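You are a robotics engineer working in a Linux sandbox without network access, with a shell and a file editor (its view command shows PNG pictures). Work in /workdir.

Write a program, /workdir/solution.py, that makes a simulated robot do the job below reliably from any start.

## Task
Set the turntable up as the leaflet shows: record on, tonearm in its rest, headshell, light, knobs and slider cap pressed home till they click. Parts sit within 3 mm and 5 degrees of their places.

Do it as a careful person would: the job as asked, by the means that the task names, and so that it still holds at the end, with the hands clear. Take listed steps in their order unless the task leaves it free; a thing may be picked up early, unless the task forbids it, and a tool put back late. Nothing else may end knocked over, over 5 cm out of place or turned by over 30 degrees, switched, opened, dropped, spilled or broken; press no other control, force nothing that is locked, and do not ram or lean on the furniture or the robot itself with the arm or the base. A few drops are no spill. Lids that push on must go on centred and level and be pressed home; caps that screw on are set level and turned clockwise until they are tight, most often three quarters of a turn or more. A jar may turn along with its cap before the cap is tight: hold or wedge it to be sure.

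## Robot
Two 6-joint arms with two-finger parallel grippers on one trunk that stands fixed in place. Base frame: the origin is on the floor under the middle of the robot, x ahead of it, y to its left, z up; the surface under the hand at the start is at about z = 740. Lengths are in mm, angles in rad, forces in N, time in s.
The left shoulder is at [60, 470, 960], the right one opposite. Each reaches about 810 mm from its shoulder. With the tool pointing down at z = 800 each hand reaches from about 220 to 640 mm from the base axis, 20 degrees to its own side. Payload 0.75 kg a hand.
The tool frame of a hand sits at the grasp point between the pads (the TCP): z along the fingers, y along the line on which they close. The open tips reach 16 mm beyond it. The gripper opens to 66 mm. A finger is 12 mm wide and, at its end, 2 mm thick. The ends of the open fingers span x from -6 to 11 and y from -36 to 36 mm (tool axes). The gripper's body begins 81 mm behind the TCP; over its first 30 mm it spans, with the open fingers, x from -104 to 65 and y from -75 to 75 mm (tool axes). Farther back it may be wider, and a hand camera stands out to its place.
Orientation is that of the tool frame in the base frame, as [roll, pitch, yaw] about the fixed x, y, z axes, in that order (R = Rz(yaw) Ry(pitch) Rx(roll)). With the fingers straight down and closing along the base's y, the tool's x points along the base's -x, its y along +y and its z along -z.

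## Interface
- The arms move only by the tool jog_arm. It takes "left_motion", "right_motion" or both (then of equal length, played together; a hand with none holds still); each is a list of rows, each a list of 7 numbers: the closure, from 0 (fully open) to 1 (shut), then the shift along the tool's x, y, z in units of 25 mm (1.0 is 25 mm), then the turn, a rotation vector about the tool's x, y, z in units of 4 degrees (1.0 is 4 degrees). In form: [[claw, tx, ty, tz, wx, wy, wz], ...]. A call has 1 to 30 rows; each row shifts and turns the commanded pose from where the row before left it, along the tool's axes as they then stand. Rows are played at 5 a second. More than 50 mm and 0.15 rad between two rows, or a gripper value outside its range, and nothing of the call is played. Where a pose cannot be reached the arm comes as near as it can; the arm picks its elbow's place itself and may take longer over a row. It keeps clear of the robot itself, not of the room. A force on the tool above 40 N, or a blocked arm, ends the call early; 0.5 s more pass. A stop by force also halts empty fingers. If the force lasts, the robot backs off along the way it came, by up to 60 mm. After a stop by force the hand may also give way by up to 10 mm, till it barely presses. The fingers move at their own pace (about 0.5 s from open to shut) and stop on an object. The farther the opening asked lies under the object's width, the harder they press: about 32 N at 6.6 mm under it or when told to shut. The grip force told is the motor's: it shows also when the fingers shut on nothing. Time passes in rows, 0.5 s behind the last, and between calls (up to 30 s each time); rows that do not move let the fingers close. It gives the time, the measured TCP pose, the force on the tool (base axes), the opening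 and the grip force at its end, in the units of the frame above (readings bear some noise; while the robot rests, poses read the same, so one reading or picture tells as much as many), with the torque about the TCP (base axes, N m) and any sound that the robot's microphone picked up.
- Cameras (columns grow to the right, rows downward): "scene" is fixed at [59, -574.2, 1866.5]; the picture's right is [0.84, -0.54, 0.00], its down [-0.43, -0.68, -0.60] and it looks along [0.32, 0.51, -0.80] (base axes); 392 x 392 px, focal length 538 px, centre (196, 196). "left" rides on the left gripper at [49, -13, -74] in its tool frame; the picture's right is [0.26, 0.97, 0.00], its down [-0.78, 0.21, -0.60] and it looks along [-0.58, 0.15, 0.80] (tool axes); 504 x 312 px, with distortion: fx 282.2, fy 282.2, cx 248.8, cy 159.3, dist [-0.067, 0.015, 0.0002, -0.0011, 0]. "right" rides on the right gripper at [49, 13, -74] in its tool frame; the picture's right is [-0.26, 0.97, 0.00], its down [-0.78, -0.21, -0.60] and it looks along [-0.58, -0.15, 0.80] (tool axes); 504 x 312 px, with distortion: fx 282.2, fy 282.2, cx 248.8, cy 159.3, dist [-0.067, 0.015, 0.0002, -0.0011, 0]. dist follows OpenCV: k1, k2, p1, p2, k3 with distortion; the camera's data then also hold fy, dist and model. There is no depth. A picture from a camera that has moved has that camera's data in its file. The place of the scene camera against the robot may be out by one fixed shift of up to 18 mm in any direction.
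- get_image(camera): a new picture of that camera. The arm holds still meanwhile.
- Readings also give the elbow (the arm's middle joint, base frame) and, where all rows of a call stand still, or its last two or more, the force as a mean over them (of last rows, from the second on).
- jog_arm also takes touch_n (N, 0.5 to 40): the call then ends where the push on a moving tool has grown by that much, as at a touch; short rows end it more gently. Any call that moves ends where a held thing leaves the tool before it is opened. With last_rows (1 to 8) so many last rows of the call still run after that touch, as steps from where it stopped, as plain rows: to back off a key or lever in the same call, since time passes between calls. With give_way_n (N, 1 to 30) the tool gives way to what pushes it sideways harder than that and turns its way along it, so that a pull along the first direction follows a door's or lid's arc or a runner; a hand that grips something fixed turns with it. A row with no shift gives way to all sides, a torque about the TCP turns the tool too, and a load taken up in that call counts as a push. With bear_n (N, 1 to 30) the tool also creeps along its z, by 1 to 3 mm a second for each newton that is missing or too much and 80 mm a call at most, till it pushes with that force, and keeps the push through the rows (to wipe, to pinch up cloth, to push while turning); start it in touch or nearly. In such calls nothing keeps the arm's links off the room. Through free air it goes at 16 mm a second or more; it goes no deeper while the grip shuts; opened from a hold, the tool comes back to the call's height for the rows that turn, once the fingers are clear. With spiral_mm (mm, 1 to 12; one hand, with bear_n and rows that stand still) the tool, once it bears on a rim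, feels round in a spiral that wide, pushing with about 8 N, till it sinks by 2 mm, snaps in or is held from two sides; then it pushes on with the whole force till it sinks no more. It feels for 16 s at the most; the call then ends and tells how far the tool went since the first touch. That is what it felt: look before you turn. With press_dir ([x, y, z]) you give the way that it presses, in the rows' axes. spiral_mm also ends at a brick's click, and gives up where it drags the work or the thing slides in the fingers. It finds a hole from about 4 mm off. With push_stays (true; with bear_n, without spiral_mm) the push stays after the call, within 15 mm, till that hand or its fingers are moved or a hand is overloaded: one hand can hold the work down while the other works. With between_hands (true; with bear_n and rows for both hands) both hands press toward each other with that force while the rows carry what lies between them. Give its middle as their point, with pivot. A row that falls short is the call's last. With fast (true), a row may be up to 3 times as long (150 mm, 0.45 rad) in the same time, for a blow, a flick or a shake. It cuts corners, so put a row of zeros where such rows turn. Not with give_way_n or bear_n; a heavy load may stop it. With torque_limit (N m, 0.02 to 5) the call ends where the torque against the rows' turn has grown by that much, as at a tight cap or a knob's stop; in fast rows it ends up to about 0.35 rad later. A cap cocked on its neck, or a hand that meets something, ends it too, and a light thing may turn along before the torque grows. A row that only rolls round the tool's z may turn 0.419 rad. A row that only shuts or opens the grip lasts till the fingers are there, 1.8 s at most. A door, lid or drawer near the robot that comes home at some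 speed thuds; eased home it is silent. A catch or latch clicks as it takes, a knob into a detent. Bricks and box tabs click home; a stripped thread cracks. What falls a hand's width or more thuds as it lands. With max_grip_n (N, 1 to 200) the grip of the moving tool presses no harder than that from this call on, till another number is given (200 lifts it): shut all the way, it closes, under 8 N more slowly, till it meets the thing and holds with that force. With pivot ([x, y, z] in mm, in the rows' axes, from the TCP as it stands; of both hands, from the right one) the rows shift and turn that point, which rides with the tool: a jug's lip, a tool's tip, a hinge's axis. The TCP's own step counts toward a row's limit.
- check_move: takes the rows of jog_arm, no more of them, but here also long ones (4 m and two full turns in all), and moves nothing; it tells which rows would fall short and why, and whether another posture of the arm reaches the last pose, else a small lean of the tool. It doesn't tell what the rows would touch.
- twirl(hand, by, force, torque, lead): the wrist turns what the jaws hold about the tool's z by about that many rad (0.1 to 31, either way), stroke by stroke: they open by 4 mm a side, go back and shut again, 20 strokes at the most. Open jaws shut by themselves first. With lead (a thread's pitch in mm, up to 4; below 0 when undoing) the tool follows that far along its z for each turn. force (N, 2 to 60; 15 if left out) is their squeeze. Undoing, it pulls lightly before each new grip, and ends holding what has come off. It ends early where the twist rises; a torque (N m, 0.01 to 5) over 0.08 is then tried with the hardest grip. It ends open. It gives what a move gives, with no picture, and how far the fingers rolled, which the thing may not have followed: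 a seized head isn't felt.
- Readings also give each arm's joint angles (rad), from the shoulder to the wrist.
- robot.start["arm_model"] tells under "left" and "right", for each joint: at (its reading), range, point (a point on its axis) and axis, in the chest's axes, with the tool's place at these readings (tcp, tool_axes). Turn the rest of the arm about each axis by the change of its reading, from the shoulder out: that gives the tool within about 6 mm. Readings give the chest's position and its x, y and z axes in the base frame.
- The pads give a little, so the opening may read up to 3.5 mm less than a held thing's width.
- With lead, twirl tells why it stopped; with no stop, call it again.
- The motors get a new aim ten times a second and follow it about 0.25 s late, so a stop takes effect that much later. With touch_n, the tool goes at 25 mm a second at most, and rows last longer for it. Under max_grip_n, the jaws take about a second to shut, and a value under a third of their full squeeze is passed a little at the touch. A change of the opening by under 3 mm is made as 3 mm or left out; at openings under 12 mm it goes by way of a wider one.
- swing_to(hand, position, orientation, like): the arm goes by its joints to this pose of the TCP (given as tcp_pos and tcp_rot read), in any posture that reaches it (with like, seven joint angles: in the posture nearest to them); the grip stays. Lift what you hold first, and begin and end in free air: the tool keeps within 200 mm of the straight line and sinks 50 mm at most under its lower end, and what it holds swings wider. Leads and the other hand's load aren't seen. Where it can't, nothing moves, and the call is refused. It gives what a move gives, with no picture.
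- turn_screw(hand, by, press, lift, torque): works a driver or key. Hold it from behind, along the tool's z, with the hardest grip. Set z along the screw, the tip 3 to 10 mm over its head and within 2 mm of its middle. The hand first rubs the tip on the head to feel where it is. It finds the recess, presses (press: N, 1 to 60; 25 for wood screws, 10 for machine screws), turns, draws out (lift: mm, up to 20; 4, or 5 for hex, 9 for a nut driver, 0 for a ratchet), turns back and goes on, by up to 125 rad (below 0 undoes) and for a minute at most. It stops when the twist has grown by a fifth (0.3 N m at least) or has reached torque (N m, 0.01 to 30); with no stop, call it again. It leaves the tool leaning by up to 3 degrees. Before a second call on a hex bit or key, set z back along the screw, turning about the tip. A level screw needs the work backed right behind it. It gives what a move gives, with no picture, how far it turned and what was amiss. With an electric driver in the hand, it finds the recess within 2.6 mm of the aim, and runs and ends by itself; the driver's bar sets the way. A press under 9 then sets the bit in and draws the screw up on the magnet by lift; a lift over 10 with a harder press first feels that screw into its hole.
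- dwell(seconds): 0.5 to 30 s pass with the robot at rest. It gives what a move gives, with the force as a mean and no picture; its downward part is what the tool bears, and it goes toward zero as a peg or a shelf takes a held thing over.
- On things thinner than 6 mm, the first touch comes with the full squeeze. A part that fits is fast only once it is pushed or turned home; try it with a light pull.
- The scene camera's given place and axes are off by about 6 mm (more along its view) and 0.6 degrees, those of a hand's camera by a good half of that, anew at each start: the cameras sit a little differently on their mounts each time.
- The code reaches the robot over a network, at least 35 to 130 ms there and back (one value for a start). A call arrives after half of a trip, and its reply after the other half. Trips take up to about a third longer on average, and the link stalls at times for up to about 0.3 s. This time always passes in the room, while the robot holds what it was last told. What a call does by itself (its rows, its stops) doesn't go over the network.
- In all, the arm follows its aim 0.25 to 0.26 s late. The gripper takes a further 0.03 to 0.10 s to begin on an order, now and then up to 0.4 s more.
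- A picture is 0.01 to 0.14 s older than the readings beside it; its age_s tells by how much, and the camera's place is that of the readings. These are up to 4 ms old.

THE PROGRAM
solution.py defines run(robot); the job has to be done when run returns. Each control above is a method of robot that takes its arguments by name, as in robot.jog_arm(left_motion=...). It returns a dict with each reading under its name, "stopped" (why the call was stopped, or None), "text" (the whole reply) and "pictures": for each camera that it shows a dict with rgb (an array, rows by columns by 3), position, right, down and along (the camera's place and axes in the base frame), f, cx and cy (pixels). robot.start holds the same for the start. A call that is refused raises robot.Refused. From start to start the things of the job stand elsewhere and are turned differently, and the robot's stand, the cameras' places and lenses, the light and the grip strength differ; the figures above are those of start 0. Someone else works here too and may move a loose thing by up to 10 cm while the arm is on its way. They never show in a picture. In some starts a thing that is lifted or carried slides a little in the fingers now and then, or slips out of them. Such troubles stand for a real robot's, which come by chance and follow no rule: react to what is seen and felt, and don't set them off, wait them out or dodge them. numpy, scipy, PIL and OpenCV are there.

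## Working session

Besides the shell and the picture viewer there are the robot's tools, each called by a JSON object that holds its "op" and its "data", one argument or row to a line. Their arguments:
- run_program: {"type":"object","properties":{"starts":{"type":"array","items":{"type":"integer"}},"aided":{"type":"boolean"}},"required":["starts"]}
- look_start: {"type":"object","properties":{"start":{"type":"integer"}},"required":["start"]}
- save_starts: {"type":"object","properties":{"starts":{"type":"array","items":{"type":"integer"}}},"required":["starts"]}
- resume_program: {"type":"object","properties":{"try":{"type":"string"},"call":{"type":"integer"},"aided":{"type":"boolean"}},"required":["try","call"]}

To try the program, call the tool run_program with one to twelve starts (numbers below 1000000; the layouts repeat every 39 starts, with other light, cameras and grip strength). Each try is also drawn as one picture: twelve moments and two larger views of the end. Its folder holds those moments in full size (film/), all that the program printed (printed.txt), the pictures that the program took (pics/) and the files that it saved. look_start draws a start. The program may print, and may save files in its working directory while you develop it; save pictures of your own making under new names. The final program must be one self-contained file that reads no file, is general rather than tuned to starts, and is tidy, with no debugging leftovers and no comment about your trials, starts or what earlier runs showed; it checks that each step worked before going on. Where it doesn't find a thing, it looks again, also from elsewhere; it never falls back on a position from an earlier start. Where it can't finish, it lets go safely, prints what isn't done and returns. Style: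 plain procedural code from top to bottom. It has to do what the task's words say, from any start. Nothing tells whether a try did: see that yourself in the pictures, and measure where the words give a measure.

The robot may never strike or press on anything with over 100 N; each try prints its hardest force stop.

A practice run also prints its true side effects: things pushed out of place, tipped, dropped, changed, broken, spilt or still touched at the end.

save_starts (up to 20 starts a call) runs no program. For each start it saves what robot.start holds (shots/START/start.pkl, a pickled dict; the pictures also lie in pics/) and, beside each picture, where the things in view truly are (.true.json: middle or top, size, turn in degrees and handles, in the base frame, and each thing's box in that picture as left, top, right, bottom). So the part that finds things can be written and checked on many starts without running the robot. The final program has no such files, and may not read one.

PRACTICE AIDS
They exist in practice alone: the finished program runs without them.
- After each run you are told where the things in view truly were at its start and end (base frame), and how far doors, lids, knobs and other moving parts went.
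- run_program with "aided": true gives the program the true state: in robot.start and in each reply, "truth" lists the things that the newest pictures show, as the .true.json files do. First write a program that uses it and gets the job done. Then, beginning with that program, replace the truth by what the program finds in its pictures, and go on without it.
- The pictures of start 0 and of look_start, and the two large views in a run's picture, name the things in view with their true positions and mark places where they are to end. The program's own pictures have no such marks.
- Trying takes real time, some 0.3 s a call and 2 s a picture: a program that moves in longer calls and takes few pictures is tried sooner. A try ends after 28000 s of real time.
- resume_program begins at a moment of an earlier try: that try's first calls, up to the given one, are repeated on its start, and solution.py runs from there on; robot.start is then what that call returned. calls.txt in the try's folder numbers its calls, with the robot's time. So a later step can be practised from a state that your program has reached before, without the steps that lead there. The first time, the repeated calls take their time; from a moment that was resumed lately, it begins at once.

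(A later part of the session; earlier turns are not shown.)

```bash
cd /workdir && cat src/00_head.py src/10_geom.py src/20_shapes.py src/25_base.py
```

```text
"""Sets the turntable up as its leaflet shows, with two arms and their hand cameras."""
from itertools import product
from types import SimpleNamespace

import cv2
import numpy as np
from scipy.spatial import ConvexHull
from scipy.spatial.transform import Rotation

EYE = np.eye(3)
UP = EYE[2]
TABLE = 740.0

# The arms: waist, shoulder, elbow, forearm, wrist and roll.
SHOULDERS = {"left": np.array([60.0, 470, 960]), "right": np.array([60.0, -470, 960])}
JOINT_SIGNS = {"left": np.array([-1, 1, 1, -1, 1, -1]), "right": np.ones(6)}
JOINT_AXES = np.array([2, 1, 1, 2, 1, 2])
LINKS = [(offset, ((axis + 1) % 3, (axis + 2) % 3)) for axis, offset in
         zip(JOINT_AXES, [(0, 0, 0), (0, 0, 0), (59.55, 0, 300), (0, 0, 300), (0, 0, 0), (0, 0, 0)])]
HAND_LENGTH = 199.8
FULL_OPENING = 66.0
TIP = np.array([2.9, 0, 16])
STANDOFF = 42.0
FOREARM_RADIUS = 42.0
TRUNK_FRONT = 90.0
OTHER = {"left": "right", "right": "left"}
LEAST_BEND = 0.15
MASSES = [(1, 0.8, (10, 0, 210)), (2, 0.32, (0, 0, 110)), (3, 0.41, (0, 0, -45)), (4, 0.115, (0, 0, 42)),
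          (5, 0.85, (-17, 0, 112))]
SAG_PER_TORQUE = np.array([0, 2.6, 2.2, 9, 7, 0]) / 1000
FRICTION = np.array([4, 12.5, 7.5, 2.5, 2.5, 4]) / 1000
ROW_UNITS = np.repeat([25, np.radians(4)], 3)

# How far off the mount, the six links and the camera may be: three shifts and three turns each.
ERROR_SPREADS = np.repeat([[3, 0.005]] + 6 * [[0.7, 0.002]] + [[3, 0.004]], 3, axis=1)
ERROR_SPREADS[range(1, 7), 3 + JOINT_AXES] = [0.02, 0.01, 0.01, 0.045, 0.045, 0.045]

# For each colour, how redness, yellowness and brightness drop at its outer edge, and how much any edge counts.
COLOURS = ["any", "dark", "light", "steel", "red", "yellow", "blue", "green", "gold", "orange", "teal", "wood"]
TINTS = np.array([[0, 0, 0, 1], [0, 0, -0.6, 0.2], [0, 0, 0.6, 0.2], [-0.3, -1, 0, 0.55], [1, 0, 0, 0.1],
                  [0, 1, 0, 0.1], [-0.3, -1, 0, 0.1], [-1, 0, 0, 0.1], [0.3, 1, 0, 0.15], [1, 0.4, 0, 0.1],
                  [-1, -0.5, 0, 0.1], [1, 0.6, 0, 0.3]], np.float32)
EDGE_NOISE = 1.5

# The turntable's base, in its own frame: x toward the controls, y toward the back.
DECK = 47.0
POST, PIVOT, REST, SOCKET, TAB = (-64, 12), (58, 50), (58, -12), (4, -84), (126, -80)
KNOB_SPOTS = {"red": (126, 72), "yellow": (126, 22), "blue": (126, -28)}
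DISCS = ("slipmat", "record")
STANCE_KEYS = ("tool", "pose", "back", "away", "askew", "opening")
LEG_COST = 5.0

JOB = SimpleNamespace()
ARMS = {}
PLACES = {}
SHAPES = {}
PARTS = {}


class Setback(Exception):
    """A step that didn't work and may be tried again."""


# ---------------------------------------------------------------- poses

def rot(vector):
    return cv2.Rodrigues(np.asarray(vector, float))[0]


def rx(degrees):
    return rot([np.radians(degrees), 0, 0])


def ry(degrees):
    return rot([0, np.radians(degrees), 0])


def rz(degrees):
    return rot([0, 0, np.radians(degrees)])


def pose(R=EYE, t=(0, 0, 0)):
    T = np.eye(4)
    T[:3, :3], T[:3, 3] = R, t
    return T


def shift(*t):
    return pose(EYE, np.ravel(t))


def inv(T):
    return pose(T[:3, :3].T, -T[:3, :3].T @ T[:3, 3])


def apply(T, X):
    return np.asarray(X, float) @ T[:3, :3].T + T[:3, 3]


def step_pose(v):
    """The pose of a small step: three shifts and a rotation vector."""
    return pose(rot(v[3:6]), v[:3])


def step_of(T):
    return np.r_[T[:3, 3], Rotation.from_matrix(T[:3, :3]).as_rotvec()]


def moved(T, t):
    """T shifted by t in the outer frame."""
    return shift(t) @ T


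def squared_up(R):
    u, _, v = np.linalg.svd(R)
    return u @ v


def unit(v):
    v = np.asarray(v, float)
    return v / (np.linalg.norm(v, axis=-1, keepdims=True) + 1e-12)


def norm(v):
    return np.linalg.norm(v, axis=-1)


def angle_between(A, B):
    return np.degrees(norm(step_of(inv(A) @ B)[3:]))


def heading(v):
    return np.degrees(np.arctan2(v[1], v[0]))


def wrap(degrees):
    return (degrees + 180) % 360 - 180


def carry_matrix(T):
    """Turns a small step in T's own frame into the same step in the outer frame."""
    R, t = T[:3, :3], T[:3, 3]
    return np.block([[R, np.cross(t, R.T).T], [np.zeros((3, 3)), R]])


# ---------------------------------------------------------------- shapes
# A shape is a list of convex solids and printed lines. Each is cut into short edges that carry
# the normals of the faces beside them, a point on their inner side and the colour found there.

def cut_edges(a, b, na, nb, inner, colour, weight, printed):
    count = np.ceil(norm(b - a) / np.clip(norm(b - a) / 40, 1.5, 6)).astype(int)
    i = np.repeat(np.arange(len(a)), count)
    along = ((np.arange(len(i)) - np.repeat(np.cumsum(count) - count, count) + 0.5) / count[i])[:, None]
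    return dict(mid=a[i] + along * (b - a)[i], run=((b - a) / count[:, None])[i], na=na[i], nb=nb[i],
                inner=np.broadcast_to(inner, a.shape)[i], colour=np.full(len(i), COLOURS.index(colour)),
                weight=np.full(len(i), float(weight)), printed=np.full(len(i), printed))


def solid(points, colour, weight=1.0, T=np.eye(4), rounded=False):
    """The hull of points given in frame T. Its bounds are a box there, or a cylinder about z if rounded."""
    low, high = np.min(points, 0), np.max(points, 0)
    bounds = inv(T @ shift((low + high) / 2)), (high - low) / 2, rounded * (high - low)[:2].min() / 2
    points = apply(T, points)
    hull = ConvexHull(points)
    face, corner = np.nonzero(hull.neighbors > np.arange(len(hull.simplices))[:, None])
    na, nb = hull.equations[face, :3], hull.equations[hull.neighbors[face, corner], :3]
    bent = (na * nb).sum(1) < 0.99999
    a, b = (points[hull.simplices[face, (corner + k) % 3]][bent] for k in (1, 2))
    middle = points.mean(0)
    return dict(edges=cut_edges(a, b, na[bent], nb[bent], middle, colour, weight, False), points=points,
                planes=np.unique(hull.equations.round(5), axis=0), middle=middle,
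                radius=norm(points - middle).max(), bounds=bounds, colour=colour)


def circle_points(r, z):
    a = np.linspace(0, 2 * np.pi, int(np.clip(4 * r, 24, 120)), endpoint=False)
    return np.c_[r * np.cos(a), r * np.sin(a), np.full(len(a), float(z))]


def turned(profile, colour, T=np.eye(4), weight=1.0):
    """A solid of revolution about z, from (radius, height) pairs."""
    widest = max(r for r, _ in profile)
    ring = circle_points(widest, 0) / widest
    return solid(np.vstack([ring * r + [0, 0, z] for r, z in profile]), colour, weight, T, rounded=True)


def rod(r, z0, z1, colour, T=np.eye(4), ends=(0, 0), weight=1.0):
    """A cylinder about z, with chamfers of the given sizes at its two ends."""
    profile = {(r - ends[0], z0), (r, z0 + ends[0]), (r, z1 - ends[1]), (r - ends[1], z1)}
    return turned(sorted(profile), colour, T, weight)


def block(low, high, colour, fillet=0.0, weight=1.0, T=np.eye(4)):
    low, high = np.array(low, float), np.array(high, float)
    signs = np.array(list(product((-1, 1), repeat=3)))
    ball = unit([v for v in product(range(3), repeat=3) if max(v) == 2]) if fillet else np.zeros((1, 3))
    points = (low + high) / 2 + signs[:, None] * ((high - low) / 2 - fillet + fillet * ball)
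    return solid(points.reshape(-1, 3), colour, weight, T)


def printed_lines(a, b, inner, facing, colour, weight=1.0):
    a, b = np.array(a, float), np.array(b, float)
    facing = np.broadcast_to(np.array(facing, float), a.shape)
    return dict(edges=cut_edges(a, b, facing, facing, inner, colour, weight, True))


def printed_circle(r, z, colour, T=np.eye(4), hole=False, facing=1, weight=1.0):
    """A circle on a face across z; the colour lies inside it, or outside if it is a hole."""
    ring = circle_points(r, z)
    inner = apply(T, ring * [1.5, 1.5, 1] if hole else ring * [0.5, 0.5, 1])
    return printed_lines(apply(T, ring), apply(T, np.roll(ring, 1, 0)), inner, facing * T[:3, 2], colour, weight)


def printed_box(half_x, half_y, z, colour, T=np.eye(4), facing=1, weight=1.0):
    corners = apply(T, [(half_x, half_y, z), (-half_x, half_y, z), (-half_x, -half_y, z), (half_x, -half_y, z)])
    return printed_lines(corners, np.roll(corners, 1, 0), corners.mean(0), facing * T[:3, 2], colour, weight)


def shape(pieces):
    edges = {key: np.concatenate([p["edges"][key] for p in pieces]) for key in pieces[0]["edges"]}
    edges["piece"] = np.concatenate([np.full(len(p["edges"]["mid"]), i) for i, p in enumerate(pieces)])
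    solids = [p for p in pieces if "planes" in p]
    points = np.vstack([s["points"] for s in solids] or [edges["mid"]])
    middle = (points.min(0) + points.max(0)) / 2
    return dict(edges=edges, solids=solids, points=points, middle=middle, radius=norm(points - middle).max())


def only_edges(piece, wanted):
    """The piece, of which only the edges at the wanted places are looked for."""
    piece["edges"]["weight"] *= wanted(*piece["edges"]["mid"].T)
    return piece


def distance_to(s, X):
    """The signed distance of points from the bounds of a solid."""
    T, half, corner = s["bounds"]
    d = np.abs(apply(T, X)) - half
    flat = d[:, :2] + corner
    across = norm(np.maximum(flat, 0)) + np.minimum(flat.max(1), 0) - corner
    return np.hypot(np.maximum(across, 0), np.maximum(d[:, 2], 0)) + np.minimum(np.maximum(across, d[:, 2]), 0)


def hidden(X, eye, solids, margin):
    """Which points are cut off from the eye by the solids, grown by the margin."""
    out = np.zeros(len(X), bool)
    ray = X - eye
    square = (ray * ray).sum(1)
    for s in solids:
        to = s["middle"] - eye
        near = norm(np.clip(ray @ to / square, 0, 1)[:, None] * ray - to) < s["radius"] + 2 * max(margin, 0)
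        near = np.flatnonzero(near & ~out)
        if len(near):
            slope = ray[near] @ s["planes"][:, :3].T
            height = s["planes"][:, :3] @ eye + s["planes"][:, 3] - margin
            t = -height / np.where(np.abs(slope) < 1e-9, 1e-9, slope)
            enter = np.where(slope <= -1e-9, t, 0).max(1)
            leave = np.where(slope > -1e-9, t, 1).min(1)
            out[near] = np.maximum(enter, 0) < np.minimum(leave, 1)
    return out


# ---------------------------------------------------------------- the hand and the turntable's base

def finger_shape(width):
    """The two fingers in the tool's frame. Only the edges that stand against the background are looked for."""
    pieces = []
    for side in (-1, 1):
        def across(points):
            return (np.array(points) + [0, width / 2, 0]) * [1, side, 1]

        def on_outline(x, y, z):
            return (z > 15.9) | (z > -30) & ((x > 0) == (side * y - width / 2 > 0.85 + 0.27 * (16 - z)))

        corners = [*product((-2.1, 7.9), (0, 1.7), [16]), *product((-24, 20), (6.1, 28.7), [-45])]
        pieces.append(only_edges(solid(across(corners), "dark"), on_outline))
        ring = circle_points(10, 0)[:, [0, 2, 1]]
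        boss = [ring + (x, y, z) for x, z in ((17, -50), (19, -66)) for y in (5, 28)]
        pieces.append(solid(across(np.vstack(boss + [[(-24, 6, -45), (-24, 29, -45)]])), "dark", 0))
    return shape(pieces)


def hand_spheres(hand, width):
    """Spheres (x, y, z, radius) that cover the hand, with a margin that grows away from the fingertips."""
    spheres = []
    for z, side in product((16, 12, 8, 3, -3, -10, -18, -27, -36, -45), (-1, 1)):
        back = (16 - z) / 61
        for x, y in product((-2.1 - 20 * back, 2.9 - 5 * back, 7.9 + 10 * back), (8 * back, 1.7 + 25 * back)):
            spheres.append((x, side * (width / 2 + y), z, 0.3 + 4 * back))
    spheres += [(x, side * (width / 2 + 17), z, 17) for x, z, side in product((-12, 14), (-56, -74), (-1, 1))]
    spheres += [(x, y, -97, 21) for x, y in product((-8, 8), range(-60, 61, 20))]
    spheres += [(x, y, -112, 29) for x, y in product((-45, -66, -87), (-6, 6))]
    spheres += [(*ARMS[hand].camera[:2, 3], -90, 22), (28, 0, -102, 22)]
    spheres += [(0, 0, z, 38) for z in (-130, -165, -200)]
    return np.array(spheres, float)


def base_shape():
    body = block((-160, -110, 0), (160, 110, DECK), "dark", fillet=6.3, weight=0.5)
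    pieces = [only_edges(body, lambda x, y, z: z > 12)]
    for colour, spot in KNOB_SPOTS.items():
        T = shift(*spot, DECK)
        pieces += [printed_circle(15.5, 0, colour, T), printed_circle(11.9, 0, colour, T, hole=True),
                   rod(2.95, 2, 14.5, "any", T, (0, 0.6), 0.5)]
    T = shift(*PIVOT, DECK)
    pieces += [rod(17, 0, 11.8, "dark", T, (0, 0.7), 0.5), rod(3.95, 11.8, 26.7, "any", T, (0, 0.8), 0.5)]
    T = shift(*SOCKET, DECK)
    pieces += [rod(8.95, 0, 12.2, "any", T, (0, 0.5)), printed_circle(3.3, 12.2, "light", T, hole=True, weight=0.5)]
    T = shift(*POST, DECK)
    pieces += [printed_circle(12, 1.9, "light", T), rod(4.9, 1.9, 17.8, "gold", T, (0, 0.8))]
    T = shift(*REST, DECK)
    pieces += [block((-7.8, -3.9, 0), (7.8, 3.9, 26.6), "dark", weight=0.5, T=T)]
    pieces += [block((x, -3.9, 26.6), (x + 3.2, 3.9, 33.6), "dark", weight=0.5, T=T) for x in (-7.8, 4.6)]
    T = shift(*TAB, DECK)
    pieces += [block((-3.9, -0.95, 0), (3.9, 0.95, 11.7), "any", weight=0.5, T=T),
               printed_box(20, 2, 0, "dark", T, weight=0.5)]
    return shape(pieces)


def bystander_shapes():
    """The things that stay where they are."""
    rack = [block((-70, -55, 0), (70, 55, 8), "wood")]
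    rack += [block((-70, y - 3, 8), (70, y + 3, 40), "wood") for y in (-35, -23, 23, 35)]
    tray = [block((-30, -55, 0), (30, 55, 16), "wood"), printed_circle(3.5, 16, "dark", shift(0, 30, 0))]
    tray += [block((x, -37, 16), (x + 5.7, -15, 19.5), "any", weight=0.5) for x in (-15.7, 10)]
    leaflet = [block((-210, 0, 0), (210, 3, 302), "light", T=shift(0, -98, 3) @ pose(rx(-29))),
               block((-190, 20, 0), (190, 96, 190), "any", weight=0)]
    return {"rack": shape(rack), "tray": shape(tray), "leaflet": shape(leaflet)}
```

```bash
cd /workdir && cat src/27_parts.py src/30_fit.py
```

```text
# ---------------------------------------------------------------- the parts
# Each part's frame has z up as the part is to sit; the counterweight's z is its bore.

def grips(point, closing, approach, width, reach, tilts=np.arange(-180, 180, 7.5), sides=(1, -1), cost=0.0):
    """Ways to hold a part at a point: the fingertips reach so far beyond it, tilted about the closing line."""
    found = []
    for tilt, side in product(tilts, sides):
        y, z = side * unit(closing), rot(unit(closing) * np.radians(tilt)) @ approach
        R = np.c_[np.cross(y, z), y, z]
        found.append((pose(R, point - R @ (TIP - [0, 0, reach])), width, cost, np.array(point, float)))
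    return found


def add_part(name, pieces, holds, seat, engaged, way=-UP, order=1, flips=False, rests=(EYE,), clicks=False, hover=12,
             nose=(0, 0, 0), host=None):
    """Notes a part. It looks the same after 1 / order of a turn about z, and is pushed home the given way."""
    form = SHAPES[name] = shape(pieces)
    turns = [pose(rz(360 * k / order)) for k in range(order)]
    turns += [T @ shift(form["middle"]) @ pose(rx(180)) @ shift(-form["middle"]) for T in turns if flips]
    tools, widths, costs, points = map(np.array, zip(*holds))
    PARTS[name] = SimpleNamespace(
        holds=tools, widths=widths, costs=costs, points=points, turns=np.array(turns), round=order > 6, seat=seat,
        engaged=engaged, way=np.array(way, float), clicks=clicks, hover=hover, nose=nose, host=host,
        rests=[pose(R, [0, 0, -(form["points"] @ R[2]).min()]) for R in rests])


def platter_pieces():
    pieces = [dict(edges=only_edges(rod(75, 0, 14.7, "steel"), lambda x, y, z: z < 14)["edges"])]
    for inner, outer, count in ((62, 75, 24), (19.4, 27.7, 12)):
        pieces += [printed_circle(outer, 15, "steel"), printed_circle(inner, 15, "steel", hole=True)]
        half = inner * np.tan(np.pi / count)
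        pieces += [block((inner, -half, 0), (outer - 0.6, half, 15), "steel", weight=0, T=pose(rz(360 * k / count)))
                   for k in range(count)]
    return pieces + [only_edges(block((27, -5.4, 0), (62.5, 5.4, 14.8), "steel", T=pose(rz(angle))),
                                lambda x, y, z: np.abs(np.hypot(x, y) - 45) < 16) for angle in (0, 120, 240)]


def disc_pieces(radius, colour, circles):
    return [rod(radius, 0, 2, colour)] + [printed_circle(r, z, ink, hole=hole, facing=z - 1)
                                          for r, ink, hole in circles for z in (0, 2)]


def describe_parts():
    """The parts in the leaflet's order."""
    X, Y, down, lengthwise = EYE[0], EYE[1], -UP, pose(rx(-90))
    post, tube = shift(*POST, DECK + 2), shift(*PIVOT, DECK + 31.5)
    upright = np.arange(-67.5, 68, 7.5)

    add_part("hub", [rod(26, 0, 4, "gold"), rod(17.9, 4, 19, "any", ends=(0, 0.6)), printed_circle(17.3, 19, "any"),
                     rod(3.5, 19, 41.5, "steel", ends=(0, 0.6))],
             grips((0, 0, 13), Y, down, 36, 6, sides=[1]), post, 16, order=36)
    add_part("platter", platter_pieces(), grips((0, 0, 9), Y, down, 55.4, 6, np.arange(-15, 53, 7.5)),
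             post @ shift(0, 0, 4), 15, order=3, flips=True, hover=35, host="hub")
    PARTS["platter"].round = True
    add_part("slipmat", disc_pieces(83.7, "teal", [(3.6, "teal", True), (50, "light", True), (54.8, "light", False),
                                                   (70.3, "light", True), (75, "light", False)]),
             grips((76, 0, 1), UP, -X, 2, 7, [0], [1]), post @ shift(0, 0, 19), 13, order=36, flips=True, rests=(), host="hub")
    add_part("adapter", [turned([(18.4, 0), (18.7, 0.3), (18.7, 11), (15.8, 16)], "orange"),
                         printed_circle(15.8, 16, "any"), printed_circle(3.6, 16, "any", hole=True),
                         printed_circle(3.6, 0, "any", hole=True, facing=-1)],
             grips((0, 0, 8), Y, down, 37.4, 4, sides=[1]), post @ shift(0, 0, 21), 21, order=36, host="hub")
    add_part("record", disc_pieces(87.4, "dark", [(19.3, "red", True), (44, "red", False)]),
             grips((79.5, 0, 1), UP, -X, 2, 7, [0], [1]), post @ shift(0, 0, 21), 11, order=36, flips=True, rests=(), host="adapter")

    T = shift(0, 0, 19.5) @ lengthwise
    add_part("tonearm", [rod(14, 0, 27.3, "dark", ends=(0.7, 0.7)), rod(4, -85, -13.4, "steel", T),
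                         rod(6.2, -100, -85, "steel", T, (0.3, 0.3)), rod(4.45, 13.4, 49, "steel", T, (0, 0.5))],
             [hold for turn in (0, -25, 25) for hold in
              grips((0, 0, 16), rz(turn) @ X, down, 28, 8, upright, cost=abs(turn) / 40)],
             shift(*PIVOT, DECK + 12), 15)
    add_part("counterweight", [rod(14, -8, 8, "any", ends=(0.6, 0.6))] +
             [printed_circle(4.5, 8 * side, "dark", facing=side) for side in (1, -1)],
             grips((0, 0, 0), Y, X, 28, 5, np.arange(-90, 91, 7.5), [1]), tube @ shift(0, 28, 0) @ lengthwise, 29, way=-Y,
             order=36, flips=True, hover=7, host="tonearm")
    add_part("headshell", [block((-9, -46.2, 2), (9, -6.2, 4.3), "red"), block((-7.8, -41.7, -12.5), (7.8, -11.2, 2), "red"),
                           rod(5.55, -6.2, 0, "steel", lengthwise), rod(3, 0, 9.9, "gold", lengthwise, (0, 0.5)),
                           block((9, -40, 3.8), (21.5, -36.7, 4.8), "steel")],
             grips((0, -21, -1), X, down, 18, 6, upright), tube @ shift(0, -100, 0), 10, way=Y, clicks=True, hover=8, nose=(0, 10, 0), host="tonearm")

    for colour, spot in KNOB_SPOTS.items():
        add_part(colour + " knob", [rod(10.55, 0, 18.8, colour, ends=(0, 0.7)), printed_circle(6.6, 19, "light")],
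                 grips((0, 0, 11.5), Y, down, 21, 6, sides=[1]) + grips((0, 0, 14), Y, down, 21, 4, upright, [1], 1.5),
                 shift(*spot, DECK + 2), 12.5, order=36, clicks=True)
    add_part("cap", [block((-7.2, -11.1, 0), (7.2, 11.1, 17), "green", 2.2), printed_box(1.1, 9.1, 17, "light"),
                     printed_box(4.6, 1.25, 0, "dark", facing=-1)],
             grips((0, 0, 9.5), Y, down, 22, 3, sides=[1]) + grips((0, 0, 10), X, down, 14.4, 4, sides=[1]) +
             grips((0, 0, 8.5), UP, X, 17, 3), shift(*TAB, DECK + 2), 10, order=2, rests=(EYE, ry(90)), clicks=True)
    add_part("light", [rod(6.85, 0, 40, "steel", ends=(0.5, 0.7)), rod(3, -10.8, 0, "gold", ends=(0.5, 0)),
                       dict(edges=only_edges(rod(6.9, 27.2, 34.3, "blue"), lambda x, y, z: np.abs(z - 30.7) > 3)["edges"])],
             grips((0, 0, 22), Y, down, 13.7, 2.5, sides=[1]) + grips((0, 0, 14.6), UP, X, 51, 2.5, [0], cost=1.5),
             shift(*SOCKET, DECK + 12.2), 11, order=36, rests=(ry(90),), clicks=True, nose=(0, 0, -11))


# ---------------------------------------------------------------- fitting shapes to pictures

def project(view, X):
    z = np.maximum(X[..., 2], 1e-3)
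    x, y = X[..., 0] / z, X[..., 1] / z
    k1, k2, p1, p2, _ = view["dist"]
    r2 = np.minimum(x * x + y * y, 4)
    s = 1 + r2 * (k1 + r2 * k2)
    return np.stack([view["f"] * (x * s + 2 * p1 * x * y + p2 * (r2 + 2 * x * x)) + view["cx"],
                     view["fy"] * (y * s + p1 * (r2 + 2 * y * y) + 2 * p2 * x * y) + view["cy"]], -1)


def rays(view, pixels):
    K = np.array([[view["f"], 0, view["cx"]], [0, view["fy"], view["cy"]], [0, 0, 1]])
    xy = cv2.undistortPoints(np.asarray(pixels, float).reshape(-1, 1, 2), K, view["dist"]).reshape(-1, 2)
    return np.c_[xy, np.ones(len(xy))]


def in_picture(view, pixels, border=2):
    h, w = view["rgb"].shape[:2]
    return ((pixels >= border) & (pixels <= [w - 1 - border, h - 1 - border])).all(-1)


def pick_pixels(image, pixels, way=cv2.INTER_LINEAR):
    maps = pixels.astype(np.float32).reshape(-1, pixels.shape[-2], 2)
    out = cv2.remap(image, maps, None, way, borderMode=cv2.BORDER_REPLICATE)
    return out.reshape(pixels.shape[:-1] + image.shape[2:])


def outline(view, form, T, blockers=(), most=700):
    """Samples of the visible outline of a shape whose pose in the camera's frame is T."""
    e = form["edges"]
    eye = inv(T)[:3, 3]
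    sight = eye - e["mid"]
    a, b = (e["na"] * sight).sum(1), (e["nb"] * sight).sum(1)
    i = np.flatnonzero(np.where(e["printed"], a > 0.12 * norm(sight), a * b < 0) & (e["weight"] > 0))
    Y = apply(T, e["mid"][i])
    at = project(view, Y)
    keep = (Y[:, 2] > 15) & in_picture(view, at, 3)
    i, Y, at = i[keep], Y[keep], at[keep]
    run = project(view, Y + e["run"][i] @ T[:3, :3].T) - at
    length = norm(run)
    gap = max(2.0, length.sum() / most)
    keep = np.diff(np.floor(np.cumsum(length) / gap), prepend=0) > 0
    keep[keep] = ~hidden(e["mid"][i[keep]], eye, form["solids"], -0.25)
    for other, T_other, margin in blockers:
        back = inv(T_other)
        keep[keep] = ~hidden(apply(back, Y[keep]), back[:3, 3], other["solids"], margin)
    i, Y, at, run = i[keep], Y[keep], at[keep], run[keep]
    normal = unit(run[:, ::-1] * [1, -1])
    inward = project(view, Y + 0.2 * unit(e["inner"][i] - e["mid"][i]) @ T[:3, :3].T) - at
    normal *= np.where((inward * normal).sum(1) > 0, -1, 1)[:, None]
    return dict(X=e["mid"][i], at=at, normal=normal, colour=e["colour"][i], piece=e["piece"][i],
                weight=e["weight"][i])


def tint(rgb):
    """Redness, yellowness and the logarithm of brightness."""
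    r, g, b = np.moveaxis(np.maximum(rgb, 0), -1, 0)
    level = (r + g + b) / 3 + 25
    return np.stack([(r - g) / level, ((r + g) / 2 - b) / level, np.log(level - 15)], -1)


def edge_score(change, level, tint_change, colour):
    """How much a change of colour, from inside to outside, looks like the edge of that colour."""
    size = norm(change)
    hint = TINTS[colour]
    gate = np.clip(hint[..., 3] - 6 * (tint_change * hint[..., :3]).sum(-1), 0.03, 1)
    return gate * size / (size + 0.2 * level + 10)


def edge_candidates(view, line, reach):
    """Offsets and scores of the edges that lie across each sample of an outline."""
    s = np.arange(-reach - 1.5, reach + 1.51, 0.5)
    along = line["normal"][:, None, ::-1] * [1, -1]
    at = line["at"][:, None] + s[:, None] * line["normal"][:, None]
    profile = sum(pick_pixels(view["image"], at + k * along, cv2.INTER_CUBIC) for k in (-1, 0, 1)) / 3
    change = (profile[:, 3:-1] + profile[:, 4:] - profile[:, 1:-3] - profile[:, :-4]) * 0.6
    tints = tint(profile)
    score = edge_score(change, norm(profile[:, 2:-2]), tints[:, 4:] - tints[:, :-4], line["colour"][:, None])
    size = norm(change)
    before, here, after = size[:, :-2], size[:, 1:-1], size[:, 2:]
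    peak = (here >= before) & (here > after)
    offset = s[3:-3] + 0.25 * (before - after) / np.minimum(before - 2 * here + after, -1e-6) * peak
    return offset, score[:, 1:-1] * peak


def pixel_motion(view, T, X):
    """How the pictures of points move with a small step of their shape."""
    at = project(view, apply(T, X))
    ways = [np.broadcast_to(a, X.shape) for a in EYE] + [np.cross(a, X) for a in EYE]
    return np.stack([(project(view, apply(T, X + 1e-3 * way)) - at) * 1e3 for way in ways], -1)


def search(view, form, T, spread, blockers=(), tries=2500, keep=1):
    """The best poses near T, drawn at random with the given spread and narrowed down."""
    line = outline(view, form, T, blockers, most=160)
    if len(line["X"]) < 12:
        return [T]
    if "slopes" not in view:
        soft = cv2.GaussianBlur(view["image"], (0, 0), 1.1)
        both = np.dstack([soft, tint(soft)])
        view["slopes"] = 3 * np.gradient(both, axis=1), 3 * np.gradient(both, axis=0), norm(soft)
    dx, dy, level = view["slopes"]
    motion = pixel_motion(view, T, line["X"]) @ spread
    nx, ny = line["normal"].T[:, None, :, None].astype(np.float32)

    def rate(z):
        at = np.rint(line["at"] + np.einsum("nij,kj->kni", motion, z)).astype(int)
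        seen = in_picture(view, at)
        u, v = np.moveaxis(at * seen[..., None], -1, 0)
        change = dx[v, u] * nx + dy[v, u] * ny
        score = edge_score(change[..., :3], level[v, u], change[..., 3:], line["colour"])
        return np.where(seen, score, 0.1) @ line["weight"] / line["weight"].sum() - 0.004 * (z * z).sum(1)

    rng = np.random.default_rng(0)
    z = rng.normal(size=(tries, spread.shape[1]))
    score = np.concatenate([rate(part) for part in np.array_split(z, tries // 400 + 1)])
    best = np.argsort(-score)[:12]
    z, score = z[best], score[best]
    for size in (0.4, 0.25, 0.15, 0.1, 0.05):
        trial = z[:, None] + size * rng.normal(size=(len(z), 30, z.shape[1]))
        trial[:, 0] = z
        rating = rate(trial.reshape(-1, z.shape[1])).reshape(len(z), -1)
        z, score = trial[np.arange(len(z)), rating.argmax(1)], rating.max(1)
    found = []
    for k in np.argsort(-score):
        if all(norm(motion @ (z[k] - other)).mean() > 3 for other in found):
            found.append(z[k])
    return [T @ step_pose(spread @ x) for x in found[:keep]]


def refine(view, form, T, prior, spread, blockers=(), widths=(2.5, 1.2, 0.7)):
    """Draws the shape's outline onto the picture's edges. Steps from the prior pose are spread @ z."""
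    z = np.linalg.lstsq(spread, step_of(inv(prior) @ T), rcond=None)[0]
    result = dict(T=T, support=0.0, count=0, evidence=0.0, information=np.zeros((6, 6)))
    for width in widths:
        T = prior @ step_pose(spread @ z)
        line = outline(view, form, T, blockers)
        if len(line["X"]) < 10:
            return dict(result, support=0.0, evidence=0.0)
        offset, score = edge_candidates(view, line, np.ceil(2.5 * width))
        J = np.einsum("ni,nij->nj", line["normal"], pixel_motion(view, T, line["X"]))
        A, z0, rows = J @ spread, z, np.arange(len(J))
        for w in (width, width, 0.8 * width, 0.7 * width, 0.7 * width):
            miss = offset - (A @ (z - z0))[:, None]
            likely = score ** 2 * np.exp(-0.5 * (miss / w) ** 2)
            best = likely.argmax(1)
            weight = line["weight"] * likely[rows, best] / (likely[rows, best] + 0.06) / (EDGE_NOISE * max(w, 0.6)) ** 2
            z = z + np.linalg.solve((A.T * weight) @ A + np.eye(len(z)), (A.T * weight) @ miss[rows, best] - z)
        hit = (score * (np.abs(offset - (A @ (z - z0))[:, None]) < 1.0)).max(1)
        good = np.clip((hit - 0.1) / 0.2, 0, 1)
        result = dict(T=prior @ step_pose(spread @ z), support=good @ line["weight"] / line["weight"].sum(),
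                      count=len(J), evidence=(good - 0.4) @ line["weight"], information=(J.T * weight) @ J,
                      line=line, good=good, miss=miss[rows, best], surprise=norm(z))
    return result


def fit(view, form, T, spread, blockers=(), tries=2500, keep=2):
    """The pose of a shape in the camera's frame, from a guess T that is known to within the spread."""
    starts = search(view, form, T, spread, blockers, tries, keep)
    return max((refine(view, form, start, T, spread, blockers) for start in starts), key=lambda r: r["evidence"])
```

```bash
cd /workdir && cat src/40_kin.py src/50_move.py src/55_travel.py
```

```text
# ---------------------------------------------------------------- the arms' geometry

def link_frames(hand, q, true=True):
    """The frames of the six links and of the tool: as they truly stand, or as the motors read."""
    q = np.asarray(q, float) * JOINT_SIGNS[hand]
    errors = ARMS[hand].error_poses if true else [np.eye(4)] * 7
    T, frames = shift(SHOULDERS[hand]) @ errors[0], []
    for j, (offset, (a, b)) in enumerate(LINKS):
        joint = np.tile(shift(offset), q.shape[:-1] + (1, 1))
        joint[..., a, a] = joint[..., b, b] = np.cos(q[..., j])
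        joint[..., b, a], joint[..., a, b] = np.sin(q[..., j]), -np.sin(q[..., j])
        T = T @ joint @ errors[j + 1]
        frames.append(T)
    return np.stack(frames + [T @ shift(0, 0, HAND_LENGTH)], -3)


def tool_pose(hand, q=None, true=True):
    return link_frames(hand, ARMS[hand].q if q is None else q, true)[..., 6, :, :]


def joint_axes(hand, frames):
    axes = np.stack([frames[..., j, :3, axis] for j, axis in enumerate(JOINT_AXES)], -2)
    return axes * JOINT_SIGNS[hand][:, None]


def jacobian(hand, q, point=(0, 0, 0)):
    """How a point of the tool moves and turns with each joint, in the robot's axes."""
    frames = link_frames(hand, q)
    axes = joint_axes(hand, frames)
    lever = (frames[..., 6:, :3, :] @ np.r_[point, 1]) - frames[..., :6, :3, 3]
    return np.swapaxes(np.concatenate([np.cross(axes, lever), axes], -1), -1, -2)


def gap_between(A, B, point=(0, 0, 0)):
    """The shift of a point and the turn that lead from pose A to pose B, in the outer axes."""
    return np.r_[apply(B, point) - apply(A, point), step_of(B @ inv(A))[3:]]


def rough_joints(hand, T, wrist_side):
    """Joint readings for tool poses, good to a few mm, with the wrist bent to one side; NaN out of reach."""
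    arm = ARMS[hand]
    T = inv(shift(SHOULDERS[hand]) @ arm.error_poses[0]) @ T
    x, y, z = np.moveaxis(T[..., :3, 3] - HAND_LENGTH * T[..., :3, 2], -1, 0)
    upper, fore = norm(LINKS[2][0]), norm(LINKS[3][0])
    crook = np.arctan2(LINKS[2][0][0], LINKS[2][0][2])
    cosine = (x * x + y * y + z * z - upper ** 2 - fore ** 2) / (2 * upper * fore)
    bend = np.where(np.abs(cosine) < np.cos(LEAST_BEND), np.arccos(np.clip(cosine, -1, 1)), np.nan)
    waist = np.arctan2(y, x)
    lean = np.arctan2(np.hypot(x, y), z) - np.arctan2(fore * np.sin(bend), upper + fore * np.cos(bend))
    c, s = np.cos(lean + bend), np.sin(lean + bend)
    forearm_axes = np.array([[np.cos(waist) * c, np.sin(waist) * c, -s], [-np.sin(waist), np.cos(waist), 0 * s],
                             [np.cos(waist) * s, np.sin(waist) * s, c]])
    M = np.einsum("ij...,...jk->ik...", forearm_axes, T[..., :3, :3])
    q = np.stack([waist, lean - crook, bend + crook, np.arctan2(wrist_side * M[1, 2], wrist_side * M[0, 2]),
                  wrist_side * np.arccos(np.clip(M[2, 2], -1, 1)),
                  np.arctan2(wrist_side * M[2, 1], -wrist_side * M[2, 0])], -1)
    return (q - arm.errors[range(1, 7), 3 + JOINT_AXES]) * JOINT_SIGNS[hand]


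def exact_joints(hand, T, q):
    """The joint readings near q at which the tool stands at T."""
    scale = np.repeat([1, 200], 3)
    for _ in range(4):
        J = jacobian(hand, q) * scale[:, None]
        step = np.linalg.solve(J.T @ J + np.eye(6), J.T @ (gap_between(tool_pose(hand, q), T) * scale))
        q = q + step * min(1, 0.3 / (np.abs(step).max() + 1e-9))
    return q


def joint_room(hand, q):
    """How far the joints are from their limits and the wrist from standing straight."""
    low, high = ARMS[hand].limits.T
    room = np.minimum(np.minimum(q - low, high - q).min(-1), np.abs(q[..., 4]) - 0.15)
    return np.nan_to_num(room, nan=-1)


def sag(hand, q):
    """How far the joints give under the arm's own weight."""
    frames = link_frames(hand, q)
    axes, torque = joint_axes(hand, frames), 0
    for link, mass, middle in MASSES:
        lever = frames[..., link, None, :3, :] @ np.r_[middle, 1] - frames[..., :6, :3, 3]
        torque = torque - 9.81e-3 * mass * np.cross(axes, lever)[..., 2] * (np.arange(6) <= link)
    return torque * SAG_PER_TORQUE


def camera_pose(hand):
    """Where the camera truly sits in the tool's frame."""
    return ARMS[hand].camera @ ARMS[hand].error_poses[7]


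def sighting_slopes(hand, q, stand):
    """How the seen pose of a stand of the base (or of the fingers, for None) changes with the unknowns."""
    frames = link_frames(hand, q)
    eye = frames[6] @ camera_pose(hand)
    thing = frames[6] if stand is None else JOB.stands[stand]
    arm_slopes = np.zeros((6, 2, 8, 6))
    for k, frame in enumerate([shift(SHOULDERS[hand]), *frames[:6], eye]):
        if stand is not None or k == 7:
            arm_slopes[:, list(ARMS).index(hand), k] = -carry_matrix(inv(thing) @ frame)
    stand_slopes = np.zeros((6, len(JOB.stands), 3))
    if stand is not None:
        stand_slopes[:, stand] = np.eye(6)[:, [0, 1, 5]]
    noise = carry_matrix(inv(thing) @ frames[6]) * np.repeat([0.15, 0.0005], 3)
    return inv(eye) @ thing, np.c_[arm_slopes.reshape(6, -1), stand_slopes.reshape(6, -1)], noise @ noise.T


def calibrate():
    """Fits the errors of the arms' mounts, links and cameras to all sightings of the fingers and of the base."""
    weights = 1 / np.r_[np.tile(ERROR_SPREADS.ravel(), 2), np.tile([30, 30, 0.15], len(JOB.stands))] ** 2
    for turn in range(4):
        errors = np.ravel([arm.errors for arm in ARMS.values()])
        H, pull = np.diag(weights), -weights * np.r_[errors, np.zeros(3 * len(JOB.stands))]
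        for s in JOB.sightings:
            expected, A, noise = sighting_slopes(s["hand"], s["q"], s["stand"])
            miss = step_of(inv(s["T"]) @ expected)
            W = np.linalg.inv(np.linalg.inv(s["information"] + 1e-6 * np.eye(6)) + noise)
            s["misfit"] = miss @ W @ miss
            W = W / (1 + s["misfit"] / 30) if turn > 1 else W
            H, pull = H + A.T @ W @ A, pull - A.T @ W @ miss
        step = np.linalg.solve(H, pull)
        for arm, change in zip(ARMS.values(), step[:len(errors)].reshape(2, 8, 6)):
            arm.errors = arm.errors + change
            arm.error_poses = [step_pose(e) for e in arm.errors]
        JOB.stands = [T @ step_pose([dx, dy, 0, 0, 0, yaw])
                      for T, (dx, dy, yaw) in zip(JOB.stands, step[len(errors):].reshape(-1, 3))]
    JOB.doubt = np.linalg.inv(H)


# ---------------------------------------------------------------- moving the arms

def read_pose(reply, hand):
    return pose(Rotation.from_euler("xyz", reply[hand + "_tcp_rot"]).as_matrix(), reply[hand + "_tcp_pos"])


def take_readings(reply):
    """Notes a reply. The joint readings are coarse, so they are fused with the finer pose reading."""
    for hand, arm in ARMS.items():
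        q = np.delete(reply[hand + "_joint angles"], 2)
        J, weights = jacobian(hand, q), np.repeat([1 / 0.1 ** 2, 1 / 0.001 ** 2], 3)
        miss = gap_between(tool_pose(hand, q, true=False), read_pose(reply, hand))
        arm.q = q + np.linalg.solve((J.T * weights) @ J + np.eye(6) / 0.00055 ** 2, (J.T * weights) @ miss)
        arm.width = reply[hand + "_gripper_width"]
        arm.force = np.array(reply.get(hand + "_mean force", reply[hand + "_ft_force"]))
    JOB.reply = reply
    return reply


def play(hand, aims, rest=3, **options):
    """Sends the arm through joint aims, one row each, and lets it come to rest."""
    arm = ARMS[hand]
    poses = tool_pose(hand, np.array([arm.aim, *aims]), true=False)
    steps = [step_of(inv(a) @ b) / ROW_UNITS for a, b in zip(poses, poses[1:])] + rest * [np.zeros(6)]
    rows = [[float(arm.claw), *step.tolist()] for step in steps]
    for first in range(0, len(rows), 30):
        reply = take_readings(JOB.robot.jog_arm(**{hand + "_motion": rows[first:first + 30]}, **options))
        if reply["stopped"]:
            break
    if reply["stopped"] or "bear_n" in options:
        arm.aim = arm.q - sag(hand, arm.q)
    elif len(aims):
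        arm.aim = aims[-1]
    return reply


def aim_for(hand, q, way):
    """The aim that brings the joints to q when they go the given way: it leads them by their sag and friction."""
    return q - sag(hand, q) - ARMS[hand].bias + FRICTION * way


def learn_bias(hand, before, way):
    """Notes what sag and friction leave unexplained in the joints that have just moved the way they were driven."""
    arm = ARMS[hand]
    slipped = (arm.q - before) * way > 0.002
    arm.bias = np.clip(arm.bias + 0.55 * slipped * (aim_for(hand, arm.q, way) - arm.aim), -0.03, 0.03)


def glide(hand, T, pace=12, rest=3, free=True):
    """Moves the tool straight to T at about pace mm a row. If it is free of any touch, the joints' bias is learnt."""
    arm = ARMS[hand]
    start, path = tool_pose(hand), [arm.q]
    gap = gap_between(start, T)
    count = int(max(norm(gap[:3]) / pace, norm(gap[3:]) / 0.07)) + 1
    shares = np.arange(1, count + 1) / count
    for s in shares:
        path.append(exact_joints(hand, pose(rot(s * gap[3:]) @ start[:3, :3], start[:3, 3] + s * gap[:3]), path[-1]))
    path = np.array(path)
    if joint_room(hand, path[-1]) < -0.1 or norm(gap_between(tool_pose(hand, path[-1]), T)[:3]) > 4:
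        raise Setback("a pose is out of reach")
    ways = np.tanh(np.diff(path, axis=0) * count / 0.0015)
    if play(hand, aim_for(hand, path[1:], ways), rest)["stopped"]:
        raise Setback(f"the hand was stopped: {JOB.reply['stopped']}")
    if free:
        learn_bias(hand, path[0], ways[-1])


def settle(hand, T, point, within, axis=np.zeros(3), tries=6):
    """Nudges the tool till the given point of it lies where T has it. Small misses along the axis don't count."""
    arm = ARMS[hand]
    for attempt in range(tries + 1):
        gap = gap_between(tool_pose(hand), T, point)
        gap[:3] -= axis * np.clip(gap[:3] @ axis, -1, 1)
        if norm(gap[:3]) < within and norm(gap[3:]) < 0.02 or attempt == tries:
            return norm(gap[:3])
        J = jacobian(hand, arm.q, point) * np.repeat([1, 40], 3)[:, None]
        damping = np.diag([15, 15, 15, 90, 90, 20]) ** 2
        step = 0.8 * np.linalg.solve(J.T @ J + damping, J.T @ (gap * np.repeat([1, 40], 3)))
        way, before = np.sign(step) * (np.abs(step) * norm(J.T) > 0.2), arm.q
        aim = aim_for(hand, arm.q + step, 0.85 * way)
        aim = np.where(way * (aim - arm.aim) < np.abs(step), arm.aim + step * np.abs(way), aim)
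        if play(hand, [aim], rest=2)["stopped"]:
            raise Setback(f"the hand was stopped: {JOB.reply['stopped']}")
        learn_bias(hand, before, way)


def swing(hand, q):
    """Moves the arm by its joints to the readings q."""
    arm = ARMS[hand]
    aim = np.clip(aim_for(hand, q, np.tanh((q - arm.q) / 0.05)), *arm.limits.T)
    T = tool_pose(hand, aim, true=False)
    try:
        reply = take_readings(JOB.robot.swing_to(hand=hand, position=T[:3, 3].tolist(), like=np.insert(aim, 2, 0).tolist(),
                                                 orientation=Rotation.from_matrix(T[:3, :3]).as_euler("xyz").tolist()))
    except JOB.robot.Refused as refusal:
        raise Setback(f"a swing was refused: {refusal}") from None
    arm.aim = aim
    if reply["stopped"]:
        arm.aim = arm.q - sag(hand, arm.q)
        raise Setback(f"a swing was stopped: {reply['stopped']}")


def set_opening(hand, width, **options):
    ARMS[hand].claw = float(np.clip(1 - width / FULL_OPENING, 0, 1))
    return play(hand, [], rest=3, **options)


def take_picture(hand):
    """A picture of a hand's camera, with the camera's true place."""
    picture = JOB.robot.get_image(camera=hand)["pictures"][hand]
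    return make_view(hand, picture)


def make_view(hand, picture):
    arm = ARMS[hand]
    rgb = np.asarray(picture["rgb"])
    return dict(hand=hand, q=arm.q, width=arm.width, rgb=rgb, image=rgb.astype(np.float32), f=picture["f"],
                fy=picture.get("fy", picture["f"]), cx=picture["cx"] - 0.5, cy=picture["cy"] - 0.5,
                dist=np.array(picture.get("dist", np.zeros(5)), float), T=tool_pose(hand) @ camera_pose(hand))


def wake_up(robot):
    """Sets up what is known about the arms from the start's readings."""
    JOB.robot, JOB.sightings, JOB.stands, JOB.seated = robot, [], [], {}
    PLACES.clear()
    for hand in SHOULDERS:
        picture = robot.start["pictures"][hand]
        eye = pose(squared_up(np.c_[picture["right"], picture["down"], picture["along"]]), picture["position"])
        ARMS[hand] = SimpleNamespace(
            limits=np.delete(robot.start["arm_model"][hand]["range"], 2, 0), errors=np.zeros((8, 6)),
            error_poses=[np.eye(4)] * 8, camera=inv(read_pose(robot.start, hand)) @ eye,
            claw=0.0, bias=np.zeros(6), held=None, hold=None)
    take_readings(robot.start)
    for hand, arm in ARMS.items():
        arm.aim = arm.q - sag(hand, arm.q)


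# ---------------------------------------------------------------- keeping clear of things

def clearance(centres, radii, skip=(), table=True):
    """For each set of spheres, the least gap to the table, the robot's trunk and the things on the table."""
    x, y, z = np.moveaxis(centres, -1, 0)
    trunk = np.hypot(np.maximum(x - TRUNK_FRONT, 0), np.maximum(np.abs(y) - 350, 0))
    gaps = np.minimum(z - TABLE * table - radii, 5 * (trunk - radii))
    radii = np.broadcast_to(radii, gaps.shape)
    for name, T in PLACES.items():
        if name not in skip:
            form, local = SHAPES[name], apply(inv(T), centres)
            near = norm(local - form["middle"]) - radii < form["radius"] + 30
            local, sizes, least = local[near], radii[near], gaps[near]
            for s in form["solids"] if len(local) else ():
                close = norm(local - s["middle"]) - sizes < s["radius"] + 30
                least[close] = np.minimum(least[close], distance_to(s, local[close]) - sizes[close])
            gaps[near] = least
    return np.minimum(gaps.min(-1), 30)


def hand_clearance(hand, poses, width, skip=()):
    spheres = hand_spheres(hand, width)
    return clearance(spheres[:, :3] @ np.swapaxes(poses[:, :3, :3], 1, 2) + poses[:, None, :3, 3], spheres[:, 3], skip)


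def forearm_centres(frames):
    return frames[:, 2, None, :3, 3] + frames[:, 2, None, :3, 2] * np.arange(0, 300, 50)[:, None]


def arm_spheres(hand, q):
    """The centres and radii of spheres round the forearm, the hand and what it holds."""
    arm, frames = ARMS[hand], link_frames(hand, q)
    spheres = hand_spheres(hand, arm.width)
    if arm.held:
        points = SHAPES[arm.held]["points"]
        points = points[np.unique(np.round(points / 12), axis=0, return_index=True)[1]]
        spheres = np.vstack([spheres, np.c_[apply(arm.hold, points), np.zeros(len(points))]])
    centres = spheres[:, :3] @ np.swapaxes(frames[:, 6, :3, :3], 1, 2) + frames[:, 6, None, :3, 3]
    return np.concatenate([centres, forearm_centres(frames)], 1), np.r_[spheres[:, 3], np.full(6, FOREARM_RADIUS)]


def arm_clearance(hand, q):
    """The least gap round an arm for each set of joint readings, the other arm included."""
    centres, radii = arm_spheres(hand, q)
    others, sizes = arm_spheres(OTHER[hand], ARMS[OTHER[hand]].q[None])
    others, sizes = others[0, sizes > 15], sizes[sizes > 15]
    apart = (norm(centres[:, ::3, None] - others) - radii[::3, None] - sizes).min((1, 2)) - 15
    return np.minimum(clearance(centres, radii), apart)


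def swing_is_clear(hand, a, b, ends):
    """Whether a swing keeps its distance. Near the given ends (place, gap) of the way it may pass closer."""
    path = np.linspace(a, b, int(np.abs(b - a).max() / 0.04) + 3)
    at = tool_pose(hand, path)[:, :3, 3]
    wanted = np.min([np.full(len(at), 22.0)] + [gap - 2 + 0.25 * norm(at - place) for place, gap in ends], 0)
    return all((arm_clearance(hand, path[k::4]) > wanted[k::4]).all() for k in (2, 0, 1, 3) if k < len(path))


def find_way(hand, goal):
    """Joint readings to swing through on the way to the goal, or None."""
    start = ARMS[hand].q
    pair = np.array([start, goal])
    ends = list(zip(tool_pose(hand, pair)[:, :3, 3], arm_clearance(hand, pair)))
    lifts = [size * np.array(way) for size in (0.12, 0.25, 0.45, 0.7)
             for way in ((0, -1, 0.5, 0, 0, 0), (0, -1, 0, 0, 0, 0), (0, -1, 1, 0, 0, 0))]
    middle = (start + goal) / 2
    ways = [[]] + [[q + lift] for lift in lifts for q in (middle, goal, start)]
    ways += [[start + lift, goal + lift] for lift in lifts]
    rng = np.random.default_rng(0)
    ways += [[start + lifts[rng.integers(12)], middle + lifts[6] + rng.normal(0, 0.4, 6), goal + lifts[rng.integers(12)]]
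             for _ in range(60)]
    for way in ways:
        stops = [start, *way, goal]
        if all(joint_room(hand, q) > -0.12 and joint_room(hand, q + [0, 0, 0, 0, 0.3 * np.sign(q[4]), 0]) > 0 for q in way) \
                and all(swing_is_clear(hand, a, b, ends) for a, b in zip(stops, stops[1:])):
            return stops[1:]
    return None


def parking_joints(hand):
    """A posture high up and to the side, with the hand turned about as it is now."""
    q = ARMS[hand].q
    return np.array([-0.1, -0.55, 1.75, 0, 1.45, np.clip(q[5], -2.6, 2.6)])


def travel(hand, goal):
    """Takes an arm to the joint readings, round the things on the table. The other arm makes room if it has to."""
    way = find_way(hand, goal)
    other = OTHER[hand]
    if way is None and norm(ARMS[other].q - parking_joints(other)) > 0.2:
        for q in find_way(other, parking_joints(other)) or []:
            swing(other, q)
        way = find_way(hand, goal)
    if way is None:
        raise Setback("no clear way for the arm")
    for q in way:
        swing(hand, q)


def park(hand):
    if norm(ARMS[hand].q - parking_joints(hand)) > 0.2:
        travel(hand, parking_joints(hand))


def tool_turn(azimuth, tilt, spin):
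    """A tool that leans from straight down toward the azimuth. With no spin its camera is on the near side."""
    return rz(azimuth) @ ry(180 - tilt) @ rz(spin)


def go_to_view(hand, target, distance, turns, costs):
    """Takes the camera to the cheapest free view of the target, with one of the given turns of the tool."""
    eye = camera_pose(hand)
    spot = apply(eye, distance * unit([0, -0.24, 1]))
    poses = np.array([pose(R, target - R @ spot) for R in turns])
    q = np.vstack([rough_joints(hand, poses, side) for side in (1, -1)])
    costs = np.tile(costs, 2) + 0.15 * np.abs(q - ARMS[hand].q).sum(1) + 0.3 * np.abs(q[:, 3])
    for k in [k for k in np.argsort(costs) if joint_room(hand, q[k]) > 0.08][:60]:
        if arm_clearance(hand, q[k][None])[0] > 20:
            try:
                travel(hand, q[k])
            except Setback:
                continue
            play(hand, [], rest=3)
            return True
    return False
```

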